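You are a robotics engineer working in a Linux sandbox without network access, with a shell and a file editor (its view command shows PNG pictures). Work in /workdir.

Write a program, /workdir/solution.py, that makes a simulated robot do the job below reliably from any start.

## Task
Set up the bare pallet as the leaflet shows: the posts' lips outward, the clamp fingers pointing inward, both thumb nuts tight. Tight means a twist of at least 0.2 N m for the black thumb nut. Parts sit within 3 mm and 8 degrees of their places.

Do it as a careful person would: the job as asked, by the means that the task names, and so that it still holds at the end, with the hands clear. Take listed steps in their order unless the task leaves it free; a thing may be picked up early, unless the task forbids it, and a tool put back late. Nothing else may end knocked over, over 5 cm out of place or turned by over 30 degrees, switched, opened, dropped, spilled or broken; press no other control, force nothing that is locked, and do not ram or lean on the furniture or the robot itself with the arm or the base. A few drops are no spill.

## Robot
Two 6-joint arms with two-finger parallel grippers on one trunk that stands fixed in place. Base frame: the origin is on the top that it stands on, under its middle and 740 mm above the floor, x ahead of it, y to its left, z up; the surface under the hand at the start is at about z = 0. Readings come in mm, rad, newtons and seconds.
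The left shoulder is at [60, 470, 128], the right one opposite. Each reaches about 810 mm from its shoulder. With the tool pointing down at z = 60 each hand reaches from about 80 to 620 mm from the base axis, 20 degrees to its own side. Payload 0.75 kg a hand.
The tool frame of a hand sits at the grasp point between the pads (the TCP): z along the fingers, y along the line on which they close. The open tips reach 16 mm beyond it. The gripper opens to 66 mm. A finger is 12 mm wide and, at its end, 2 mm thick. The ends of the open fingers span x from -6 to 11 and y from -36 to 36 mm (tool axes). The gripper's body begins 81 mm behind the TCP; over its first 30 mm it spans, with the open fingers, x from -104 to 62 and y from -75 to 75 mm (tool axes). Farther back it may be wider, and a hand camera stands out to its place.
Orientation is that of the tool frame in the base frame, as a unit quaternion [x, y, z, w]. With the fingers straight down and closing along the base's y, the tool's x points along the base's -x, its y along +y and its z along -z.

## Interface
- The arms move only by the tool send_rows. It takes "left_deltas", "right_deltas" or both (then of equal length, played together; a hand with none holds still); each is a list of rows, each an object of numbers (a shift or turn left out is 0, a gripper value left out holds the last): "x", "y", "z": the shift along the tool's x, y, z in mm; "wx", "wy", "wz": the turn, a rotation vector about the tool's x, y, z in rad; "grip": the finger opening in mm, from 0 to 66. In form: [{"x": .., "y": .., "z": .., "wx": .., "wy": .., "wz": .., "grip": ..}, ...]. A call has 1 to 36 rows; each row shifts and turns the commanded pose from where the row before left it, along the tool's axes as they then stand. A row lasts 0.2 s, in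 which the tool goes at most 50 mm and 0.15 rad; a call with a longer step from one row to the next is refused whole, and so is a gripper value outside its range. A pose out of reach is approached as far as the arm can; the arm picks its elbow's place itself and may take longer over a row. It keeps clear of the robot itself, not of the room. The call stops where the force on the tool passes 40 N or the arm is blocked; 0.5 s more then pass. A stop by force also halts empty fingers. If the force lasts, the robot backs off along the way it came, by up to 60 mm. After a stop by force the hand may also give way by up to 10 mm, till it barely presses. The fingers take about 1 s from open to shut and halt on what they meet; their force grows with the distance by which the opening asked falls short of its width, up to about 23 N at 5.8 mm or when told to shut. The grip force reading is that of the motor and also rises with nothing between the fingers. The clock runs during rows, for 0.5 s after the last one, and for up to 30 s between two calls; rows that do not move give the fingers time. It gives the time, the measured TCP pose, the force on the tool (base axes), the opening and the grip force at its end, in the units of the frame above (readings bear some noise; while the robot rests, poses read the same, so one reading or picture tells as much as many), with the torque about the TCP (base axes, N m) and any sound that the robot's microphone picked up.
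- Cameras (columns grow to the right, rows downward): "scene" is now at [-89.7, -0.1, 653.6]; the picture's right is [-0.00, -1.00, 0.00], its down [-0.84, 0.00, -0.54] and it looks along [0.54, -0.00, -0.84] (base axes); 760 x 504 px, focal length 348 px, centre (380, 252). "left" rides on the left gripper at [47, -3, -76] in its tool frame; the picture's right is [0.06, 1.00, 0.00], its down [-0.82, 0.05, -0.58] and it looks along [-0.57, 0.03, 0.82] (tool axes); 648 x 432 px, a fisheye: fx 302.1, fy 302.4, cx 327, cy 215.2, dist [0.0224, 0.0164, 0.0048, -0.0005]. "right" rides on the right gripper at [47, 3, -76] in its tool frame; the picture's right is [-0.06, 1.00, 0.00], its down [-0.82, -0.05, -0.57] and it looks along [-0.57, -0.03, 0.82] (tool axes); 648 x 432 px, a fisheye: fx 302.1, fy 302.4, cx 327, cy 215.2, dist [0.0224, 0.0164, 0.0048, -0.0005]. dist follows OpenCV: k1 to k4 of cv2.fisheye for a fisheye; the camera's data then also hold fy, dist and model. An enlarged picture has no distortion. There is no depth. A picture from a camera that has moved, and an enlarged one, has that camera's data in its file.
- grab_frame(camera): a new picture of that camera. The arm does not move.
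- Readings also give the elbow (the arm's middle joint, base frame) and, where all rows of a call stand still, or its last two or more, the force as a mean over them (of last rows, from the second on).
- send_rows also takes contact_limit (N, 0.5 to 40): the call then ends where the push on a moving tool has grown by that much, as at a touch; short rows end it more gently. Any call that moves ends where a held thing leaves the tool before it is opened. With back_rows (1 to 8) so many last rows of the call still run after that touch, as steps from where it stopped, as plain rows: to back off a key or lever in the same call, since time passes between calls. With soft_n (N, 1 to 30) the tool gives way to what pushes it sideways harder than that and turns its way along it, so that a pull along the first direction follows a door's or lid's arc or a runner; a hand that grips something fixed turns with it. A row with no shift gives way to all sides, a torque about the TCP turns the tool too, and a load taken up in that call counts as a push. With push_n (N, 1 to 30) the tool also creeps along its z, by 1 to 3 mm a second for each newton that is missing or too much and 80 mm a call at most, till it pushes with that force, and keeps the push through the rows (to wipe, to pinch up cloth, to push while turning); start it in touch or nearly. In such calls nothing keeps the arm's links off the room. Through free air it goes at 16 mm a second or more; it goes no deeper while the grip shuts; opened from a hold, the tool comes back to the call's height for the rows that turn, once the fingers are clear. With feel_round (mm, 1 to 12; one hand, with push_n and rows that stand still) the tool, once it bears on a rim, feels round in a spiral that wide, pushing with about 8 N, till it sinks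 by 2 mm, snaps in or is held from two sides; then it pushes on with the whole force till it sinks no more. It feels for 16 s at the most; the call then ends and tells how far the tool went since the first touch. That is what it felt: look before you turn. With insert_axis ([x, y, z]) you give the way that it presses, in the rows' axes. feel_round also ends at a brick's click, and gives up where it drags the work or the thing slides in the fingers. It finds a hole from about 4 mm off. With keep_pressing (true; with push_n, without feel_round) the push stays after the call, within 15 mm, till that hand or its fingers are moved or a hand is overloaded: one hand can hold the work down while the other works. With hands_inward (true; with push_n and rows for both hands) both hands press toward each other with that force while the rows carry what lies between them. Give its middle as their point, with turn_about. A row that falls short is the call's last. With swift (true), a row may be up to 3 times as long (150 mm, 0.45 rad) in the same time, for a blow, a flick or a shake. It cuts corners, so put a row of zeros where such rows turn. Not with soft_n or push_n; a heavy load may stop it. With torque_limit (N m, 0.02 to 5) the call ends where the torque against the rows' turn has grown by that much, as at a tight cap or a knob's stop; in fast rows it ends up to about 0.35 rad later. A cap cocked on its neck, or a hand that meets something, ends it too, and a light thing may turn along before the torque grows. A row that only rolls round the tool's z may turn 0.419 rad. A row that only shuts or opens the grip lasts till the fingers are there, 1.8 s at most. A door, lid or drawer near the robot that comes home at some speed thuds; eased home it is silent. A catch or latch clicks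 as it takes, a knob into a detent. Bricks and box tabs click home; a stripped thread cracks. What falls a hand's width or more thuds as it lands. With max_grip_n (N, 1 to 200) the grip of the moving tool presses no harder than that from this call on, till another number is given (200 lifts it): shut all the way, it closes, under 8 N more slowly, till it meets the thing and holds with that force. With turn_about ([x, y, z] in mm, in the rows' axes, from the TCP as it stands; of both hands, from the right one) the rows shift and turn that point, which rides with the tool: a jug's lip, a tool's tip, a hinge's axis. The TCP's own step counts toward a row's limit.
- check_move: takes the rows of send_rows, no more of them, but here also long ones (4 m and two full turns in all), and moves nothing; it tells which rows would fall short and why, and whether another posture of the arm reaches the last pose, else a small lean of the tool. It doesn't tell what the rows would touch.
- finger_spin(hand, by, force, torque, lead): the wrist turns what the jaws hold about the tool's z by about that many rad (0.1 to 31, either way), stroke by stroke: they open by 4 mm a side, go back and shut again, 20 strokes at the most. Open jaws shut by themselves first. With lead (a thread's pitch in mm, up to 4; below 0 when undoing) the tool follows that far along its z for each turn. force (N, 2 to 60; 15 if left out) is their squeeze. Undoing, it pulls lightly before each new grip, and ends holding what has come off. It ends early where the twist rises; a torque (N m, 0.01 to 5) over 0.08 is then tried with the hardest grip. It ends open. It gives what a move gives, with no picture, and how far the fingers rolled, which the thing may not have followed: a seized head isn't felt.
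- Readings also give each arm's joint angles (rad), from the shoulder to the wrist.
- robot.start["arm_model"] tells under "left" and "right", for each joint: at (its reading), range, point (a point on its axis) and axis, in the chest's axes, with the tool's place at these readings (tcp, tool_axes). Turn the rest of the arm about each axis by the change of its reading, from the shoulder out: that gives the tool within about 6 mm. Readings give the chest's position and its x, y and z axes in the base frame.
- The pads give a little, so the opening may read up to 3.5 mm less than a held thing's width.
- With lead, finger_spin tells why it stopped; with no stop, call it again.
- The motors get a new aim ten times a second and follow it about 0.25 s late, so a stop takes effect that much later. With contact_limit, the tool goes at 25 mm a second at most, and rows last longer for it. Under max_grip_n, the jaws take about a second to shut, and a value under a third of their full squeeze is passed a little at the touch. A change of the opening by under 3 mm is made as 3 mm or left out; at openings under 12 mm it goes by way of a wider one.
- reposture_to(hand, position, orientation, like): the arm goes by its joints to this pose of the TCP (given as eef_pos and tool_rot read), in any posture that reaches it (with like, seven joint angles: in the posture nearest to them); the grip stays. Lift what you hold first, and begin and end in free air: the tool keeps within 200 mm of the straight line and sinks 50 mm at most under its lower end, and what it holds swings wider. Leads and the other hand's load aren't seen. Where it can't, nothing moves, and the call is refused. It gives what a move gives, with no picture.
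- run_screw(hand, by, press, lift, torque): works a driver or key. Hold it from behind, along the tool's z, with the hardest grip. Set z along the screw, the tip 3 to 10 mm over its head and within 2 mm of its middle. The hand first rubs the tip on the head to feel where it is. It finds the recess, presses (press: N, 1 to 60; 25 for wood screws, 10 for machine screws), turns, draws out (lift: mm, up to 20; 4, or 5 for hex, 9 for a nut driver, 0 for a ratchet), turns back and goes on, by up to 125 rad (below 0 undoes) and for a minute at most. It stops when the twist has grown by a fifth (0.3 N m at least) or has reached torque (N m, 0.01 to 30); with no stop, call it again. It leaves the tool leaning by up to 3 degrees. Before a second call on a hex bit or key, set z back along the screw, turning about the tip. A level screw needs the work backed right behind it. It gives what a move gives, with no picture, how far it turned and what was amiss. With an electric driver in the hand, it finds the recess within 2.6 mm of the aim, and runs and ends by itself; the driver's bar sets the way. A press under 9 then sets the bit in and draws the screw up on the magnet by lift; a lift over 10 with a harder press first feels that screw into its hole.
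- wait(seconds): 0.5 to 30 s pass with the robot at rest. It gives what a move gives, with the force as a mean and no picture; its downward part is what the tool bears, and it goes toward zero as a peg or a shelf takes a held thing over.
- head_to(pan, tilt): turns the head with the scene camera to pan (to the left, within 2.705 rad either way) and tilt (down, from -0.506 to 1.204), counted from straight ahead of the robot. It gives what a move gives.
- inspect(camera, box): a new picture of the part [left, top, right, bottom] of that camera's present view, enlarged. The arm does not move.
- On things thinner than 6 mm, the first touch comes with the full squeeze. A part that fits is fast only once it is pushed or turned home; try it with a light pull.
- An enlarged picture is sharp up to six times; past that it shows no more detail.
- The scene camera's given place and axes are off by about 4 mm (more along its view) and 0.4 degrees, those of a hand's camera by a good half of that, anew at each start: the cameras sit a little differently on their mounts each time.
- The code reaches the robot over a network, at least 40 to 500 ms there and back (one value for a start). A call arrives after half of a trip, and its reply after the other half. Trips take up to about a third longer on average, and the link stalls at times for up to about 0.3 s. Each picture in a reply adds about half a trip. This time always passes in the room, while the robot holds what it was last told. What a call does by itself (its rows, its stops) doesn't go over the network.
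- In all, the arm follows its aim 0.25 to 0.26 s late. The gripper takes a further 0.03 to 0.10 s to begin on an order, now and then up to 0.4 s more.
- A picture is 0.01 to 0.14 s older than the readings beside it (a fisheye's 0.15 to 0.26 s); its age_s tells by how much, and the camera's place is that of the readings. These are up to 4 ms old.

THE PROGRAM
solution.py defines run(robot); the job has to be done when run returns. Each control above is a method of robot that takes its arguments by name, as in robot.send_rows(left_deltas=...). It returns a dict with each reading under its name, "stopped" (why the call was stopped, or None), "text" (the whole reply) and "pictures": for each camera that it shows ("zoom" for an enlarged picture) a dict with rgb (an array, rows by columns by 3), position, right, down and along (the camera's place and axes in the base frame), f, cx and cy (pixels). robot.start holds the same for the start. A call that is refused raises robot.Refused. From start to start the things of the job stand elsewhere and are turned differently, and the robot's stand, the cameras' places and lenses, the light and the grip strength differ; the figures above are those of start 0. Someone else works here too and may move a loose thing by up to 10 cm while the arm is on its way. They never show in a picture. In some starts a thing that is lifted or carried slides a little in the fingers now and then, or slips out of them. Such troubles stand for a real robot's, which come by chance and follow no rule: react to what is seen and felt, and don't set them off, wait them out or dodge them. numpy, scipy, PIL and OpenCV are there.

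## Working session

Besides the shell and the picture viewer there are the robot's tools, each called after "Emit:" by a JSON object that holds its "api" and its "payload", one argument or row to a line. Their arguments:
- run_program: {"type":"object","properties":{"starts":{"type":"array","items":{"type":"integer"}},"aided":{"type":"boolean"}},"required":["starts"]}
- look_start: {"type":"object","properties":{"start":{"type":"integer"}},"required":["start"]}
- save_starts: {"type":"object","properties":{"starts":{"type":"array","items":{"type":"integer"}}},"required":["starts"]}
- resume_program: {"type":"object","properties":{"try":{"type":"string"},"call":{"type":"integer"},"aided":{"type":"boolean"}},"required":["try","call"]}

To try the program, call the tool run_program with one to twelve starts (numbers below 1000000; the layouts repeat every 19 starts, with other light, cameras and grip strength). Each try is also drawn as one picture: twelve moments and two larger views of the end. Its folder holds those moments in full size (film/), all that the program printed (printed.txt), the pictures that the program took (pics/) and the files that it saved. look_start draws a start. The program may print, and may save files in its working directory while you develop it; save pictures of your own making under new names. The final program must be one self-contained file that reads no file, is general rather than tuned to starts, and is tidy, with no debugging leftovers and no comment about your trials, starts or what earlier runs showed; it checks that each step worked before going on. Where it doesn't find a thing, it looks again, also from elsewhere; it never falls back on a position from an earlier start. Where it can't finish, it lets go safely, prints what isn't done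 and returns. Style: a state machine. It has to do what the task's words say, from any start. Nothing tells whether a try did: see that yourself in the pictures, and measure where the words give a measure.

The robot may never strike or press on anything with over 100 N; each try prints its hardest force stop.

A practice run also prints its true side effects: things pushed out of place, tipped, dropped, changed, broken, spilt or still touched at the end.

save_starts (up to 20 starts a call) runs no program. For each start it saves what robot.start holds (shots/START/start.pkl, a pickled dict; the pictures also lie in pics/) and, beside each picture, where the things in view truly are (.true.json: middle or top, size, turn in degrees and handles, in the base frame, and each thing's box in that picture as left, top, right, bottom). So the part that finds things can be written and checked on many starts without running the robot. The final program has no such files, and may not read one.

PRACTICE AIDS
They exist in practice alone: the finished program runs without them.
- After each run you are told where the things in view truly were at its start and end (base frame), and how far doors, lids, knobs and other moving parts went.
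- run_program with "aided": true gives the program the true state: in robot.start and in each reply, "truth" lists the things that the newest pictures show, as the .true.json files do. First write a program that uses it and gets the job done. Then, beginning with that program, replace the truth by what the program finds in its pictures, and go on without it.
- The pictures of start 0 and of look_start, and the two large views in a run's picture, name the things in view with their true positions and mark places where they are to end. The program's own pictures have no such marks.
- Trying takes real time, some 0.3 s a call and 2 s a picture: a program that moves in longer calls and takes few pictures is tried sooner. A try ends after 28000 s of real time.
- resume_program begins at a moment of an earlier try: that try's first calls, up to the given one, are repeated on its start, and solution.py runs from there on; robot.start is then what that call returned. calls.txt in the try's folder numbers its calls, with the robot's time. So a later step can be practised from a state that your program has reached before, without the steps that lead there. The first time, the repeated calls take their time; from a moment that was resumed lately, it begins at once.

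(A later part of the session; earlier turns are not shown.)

View /workdir/v/a.png

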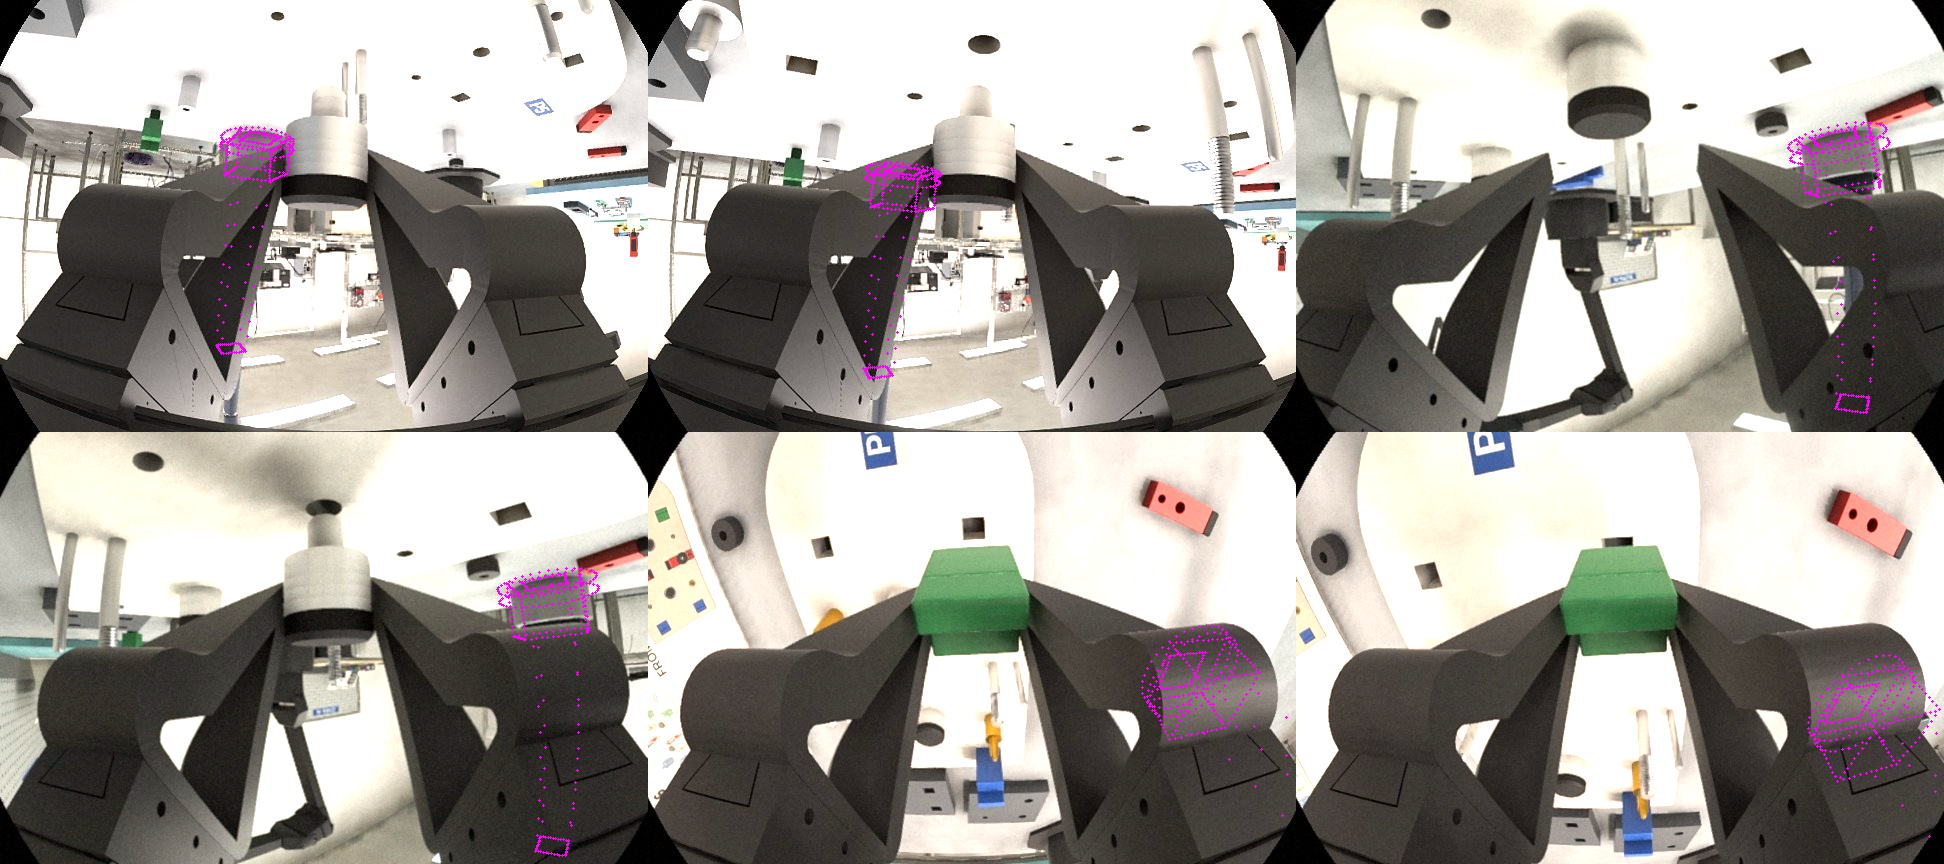

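```bash
cd /workdir/src; cp -r /workdir/src /workdir/dev/src_026; grep -n "\.width\|\.grips\|grasps_of\|Planner(\|refuted\|\.gap" p*.py ../dev/rec.py ../dev/c7.py | cut -c1-170; cat ../dev/c7.py ../dev/c6.py
```

```text
p4_survey.py:106:        self.refuted = []         # (kind, place) where a closer look found no such thing
p4_survey.py:231:            if sum(kind is k and norm(p[:2] - place[:2]) < 25 for k, p in self.refuted) > 1:
p5_plan.py:46:def grasps_of(kind):
p5_plan.py:49:    for grip in kind.grips:
p5_plan.py:140:        self.arms, self.bench, self.thing, self.kind, self.gap = arms, bench, thing, thing.kind, gap
p5_plan.py:141:        self.opening = min(WIDE_OPEN, self.kind.width + 2 * gap)
p5_plan.py:143:        self.grasps, self.grasp_costs = grasps_of(self.kind)
p6_job.py:113:        return self.arm.opening < self.thing.kind.width - 6
p6_job.py:216:            self.bench.refuted.clear()
p6_job.py:227:            self.planner = Planner(self.rig.arms, self.bench, self.thing, self.planner.gap)
p6_job.py:237:            planners = [Planner(self.rig.arms, self.bench, thing, gap) for thing in loose]
p6_job.py:259:            self.bench.refuted.append((kind, thing.middle))
p6_job.py:291:        if not -5 < arm.opening - thing.kind.width < 3:
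p6_job.py:442:                if abs(arm.opening - NUT.width) > 5:
p6_job.py:526:        if self.held is None and thing is not None and arm.opening < thing.kind.width + 8:
p6_job.py:527:            arm.set_grip(thing.kind.width + 12)
../dev/rec.py:14:        bench={k: getattr(b, k) for k in ('pallet', 'head_camera', 'leaflet', 'wall')}, refuted=[(k.name, p) for k, p in b.refuted],
../dev/rec.py:17:        arm=arms.index(job.arm), thing=b.things.index(job.thing) if job.thing in b.things else None, grasp=job.grasp, gap=job.planner and job.planner.gap
../dev/rec.py:22:    vars(b).update(s['bench']); b.refuted = [(ALL_KINDS[k], p) for k, p in s['refuted']]
../dev/rec.py:28:        if s['gap']: job.planner = Planner(arms, b, job.thing, s['gap'])
../dev/c7.py:23:            opts=[(P.pick([]),P) for P in (Planner(ARMS,B,t,11) for t in loose)]
import lib,sys
from lib import *
def fake_arm(name):
    a=Arm.__new__(Arm); a.name=name; a.side=1 if name=='left' else -1; a.shoulder=np.array([60,470*a.side,128.]); a.errors=np.zeros(24)
    a.mount=pose(np.array([[0,1,0],[-.82,0,-.58],[-.58,0,.82]]).T,(47,0,-76)); return a
ARMS=[fake_arm('left'),fake_arm('right')]
def bench_of(s):
    T=truth_of(s); B=Bench([a.shoulder for a in ARMS]); P=[t for t in T if 'pallet' in t['name']]
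    c=P[0]['centre'] if P else {3:(290,10),15:(390,-90)}[s]; B.pallet=pose(rot_z(-math.pi/2),(c[0],c[1]+40,32)); B.wall=c[0]+405; B.leaflet=pose(rot_y(30*DEG),(c[0]+175,c[1],0))
    for t in T:
        k=NAME.get(t['name'],t['name'])
        if 'block' in k: B.things.append(Thing(BLOCK,resting(BLOCK,-UP,t['yaw']*DEG,(*t['centre'][:2],0))))
        elif k in KINDS: B.things.append(Thing(KINDS[k],resting(KINDS[k],X,t['yaw']*DEG+(math.pi if 'pad' in k else 0),(*t['centre'][:2],0)) if t['tilt'] else truth_pose(t)))
    return B
def tilt(H): return round(math.degrees(math.acos(min(1,-H[2,2]))))
if __name__=='__main__':
  for s in map(int,sys.argv[1:]):
    B=bench_of(s); out=[]; t0=time.time()
    for k in PARTS:
        for it in range(6):
            loose=[t for t in B.things if t.kind is k and t.seat is None]
            if not loose: break
            opts=[(P.pick([]),P) for P in (Planner(ARMS,B,t,11) for t in loose)]
            (c,arm,G),P=min(opts,key=lambda o:o[0][0]); th=P.thing
            if not np.isfinite(c): out.append(f'{k.name}:NONE@{th.middle[:2].round()}'); B.things.remove(th); continue
            pl=P.put(arm,inv(G)); out.append(f"{k.name.split()[-1][:3] if 'post' not in k.name else k.name[:2]}:{arm.name[0]}{tilt(th.pose@G)}>{tilt(pl.pose@G)}{'' if pl.seat is not None else 'S'}({c:.0f})"); th.pose,th.seat=pl.pose,pl.seat
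    print(s,'%.0fs'%(time.time()-t0),' '.join(out))
import lib,sys
from lib import *
def draw(v,B,extra=()):
    im=np.clip(v.image,0,255).astype('u1').copy()
    for sh,T in B.others()+B.robot+[(LEAFLET,B.leaflet)]*(B.leaflet is not None):
        e=sh.edges(apply(inv(T),v.eye))
        for p in v.project(apply(T,e.points)): 
            if abs(p).max()<5000: cv2.circle(im,(int(p[0]*16),int(p[1]*16)),14,(255,0,255),-1,cv2.LINE_AA,4)
    for p in v.project([[B.wall,y,0] for y in range(-600,600,20)]): cv2.circle(im,(int(p[0]),int(p[1])),2,(0,255,0),-1)
    for px,m in extra: cv2.putText(im,'%.2f'%m,(int(px[0])+12,int(px[1])),0,.6,(255,255,0) if m>.5 else (0,255,255),2)
    return im
if __name__=='__main__':
  ims=[]
  for s in map(int,sys.argv[1:]):
    v,_=panos(19,s); B=Bench([(60,470,128),(60,-470,128)]); lib.DEBUG=[]
    t=time.time(); ok=B.survey(v); t=time.time()-t
    print('START',s,ok,'%.1fs'%t,len(lib.DEBUG),'seeds; wall',round(B.wall),'leaf',None if B.leaflet is None else B.leaflet[:2,3].round(),'missing',[k.name for k in (BLOCK,*PARTS) if B.missing(k)])
    T=truth_of(s); off=np.median([th.middle-min(T,key=lambda t:norm(np.array(t['centre'])-th.middle))['centre'] for th in B.things],0); n=0; ex=[]; errs=[]
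    for px,fits in lib.DEBUG:
        if not fits: ex.append((px,0)); continue
        fits=sorted(fits,key=lambda f:-f[0]); m,th,f=fits[0]; ex.append((px,m))
        if th.kind is BLOCK and m>.6: continue
        tt=min(T,key=lambda t:norm(np.array(t['centre'])-th.middle)); d=th.middle-tt['centre']-off; k=NAME.get(tt['name'],tt['name'])
        dy=wrapped(math.atan2(th.pose[1,0],th.pose[0,0])-math.atan2(*truth_pose(tt)[1::-1,0]))/DEG if k in SHAPES and not th.kind.round and not tt['tilt'] else 0
        riv=[g for g in fits if g[1].kind is not th.kind or (norm(rotvec(g[1].pose[:3,:3].T@th.pose[:3,:3]))>.5 and not (th.kind.round and g[1].pose[:3,2]@th.pose[:3,2]>.9))]
        good=k==th.kind.name and norm(d)<6 and abs(dy)<10 and (th.pose[2,2]>.9)==(not tt['tilt'])
        if good: errs.append(norm(d))
        if (not good and m>.4) or good and (m<.62 or (riv and riv[0][0]>m-.03)):
            n+=1
            if n<6: print('  ','ok ' if good else 'BAD',px,th.kind.name,'%.2f'%m,'%d/%d %d/%d'%(f.count,f.total,f.faint_count,f.faint_total),'up %.1f'%th.pose[2,2],k,d.round(),round(dy),'| rival','%s %.2f up %.1f'%(riv[0][1].kind.name,riv[0][0],riv[0][1].pose[2,2]) if riv else '')
    print('   off',off,'max err %.1f'%max(errs))
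    ims.append(draw(v,B,ex))
  mont(ims[:4],min(2,len(ims)),'t0',1 if len(ims)==1 else .5)
```

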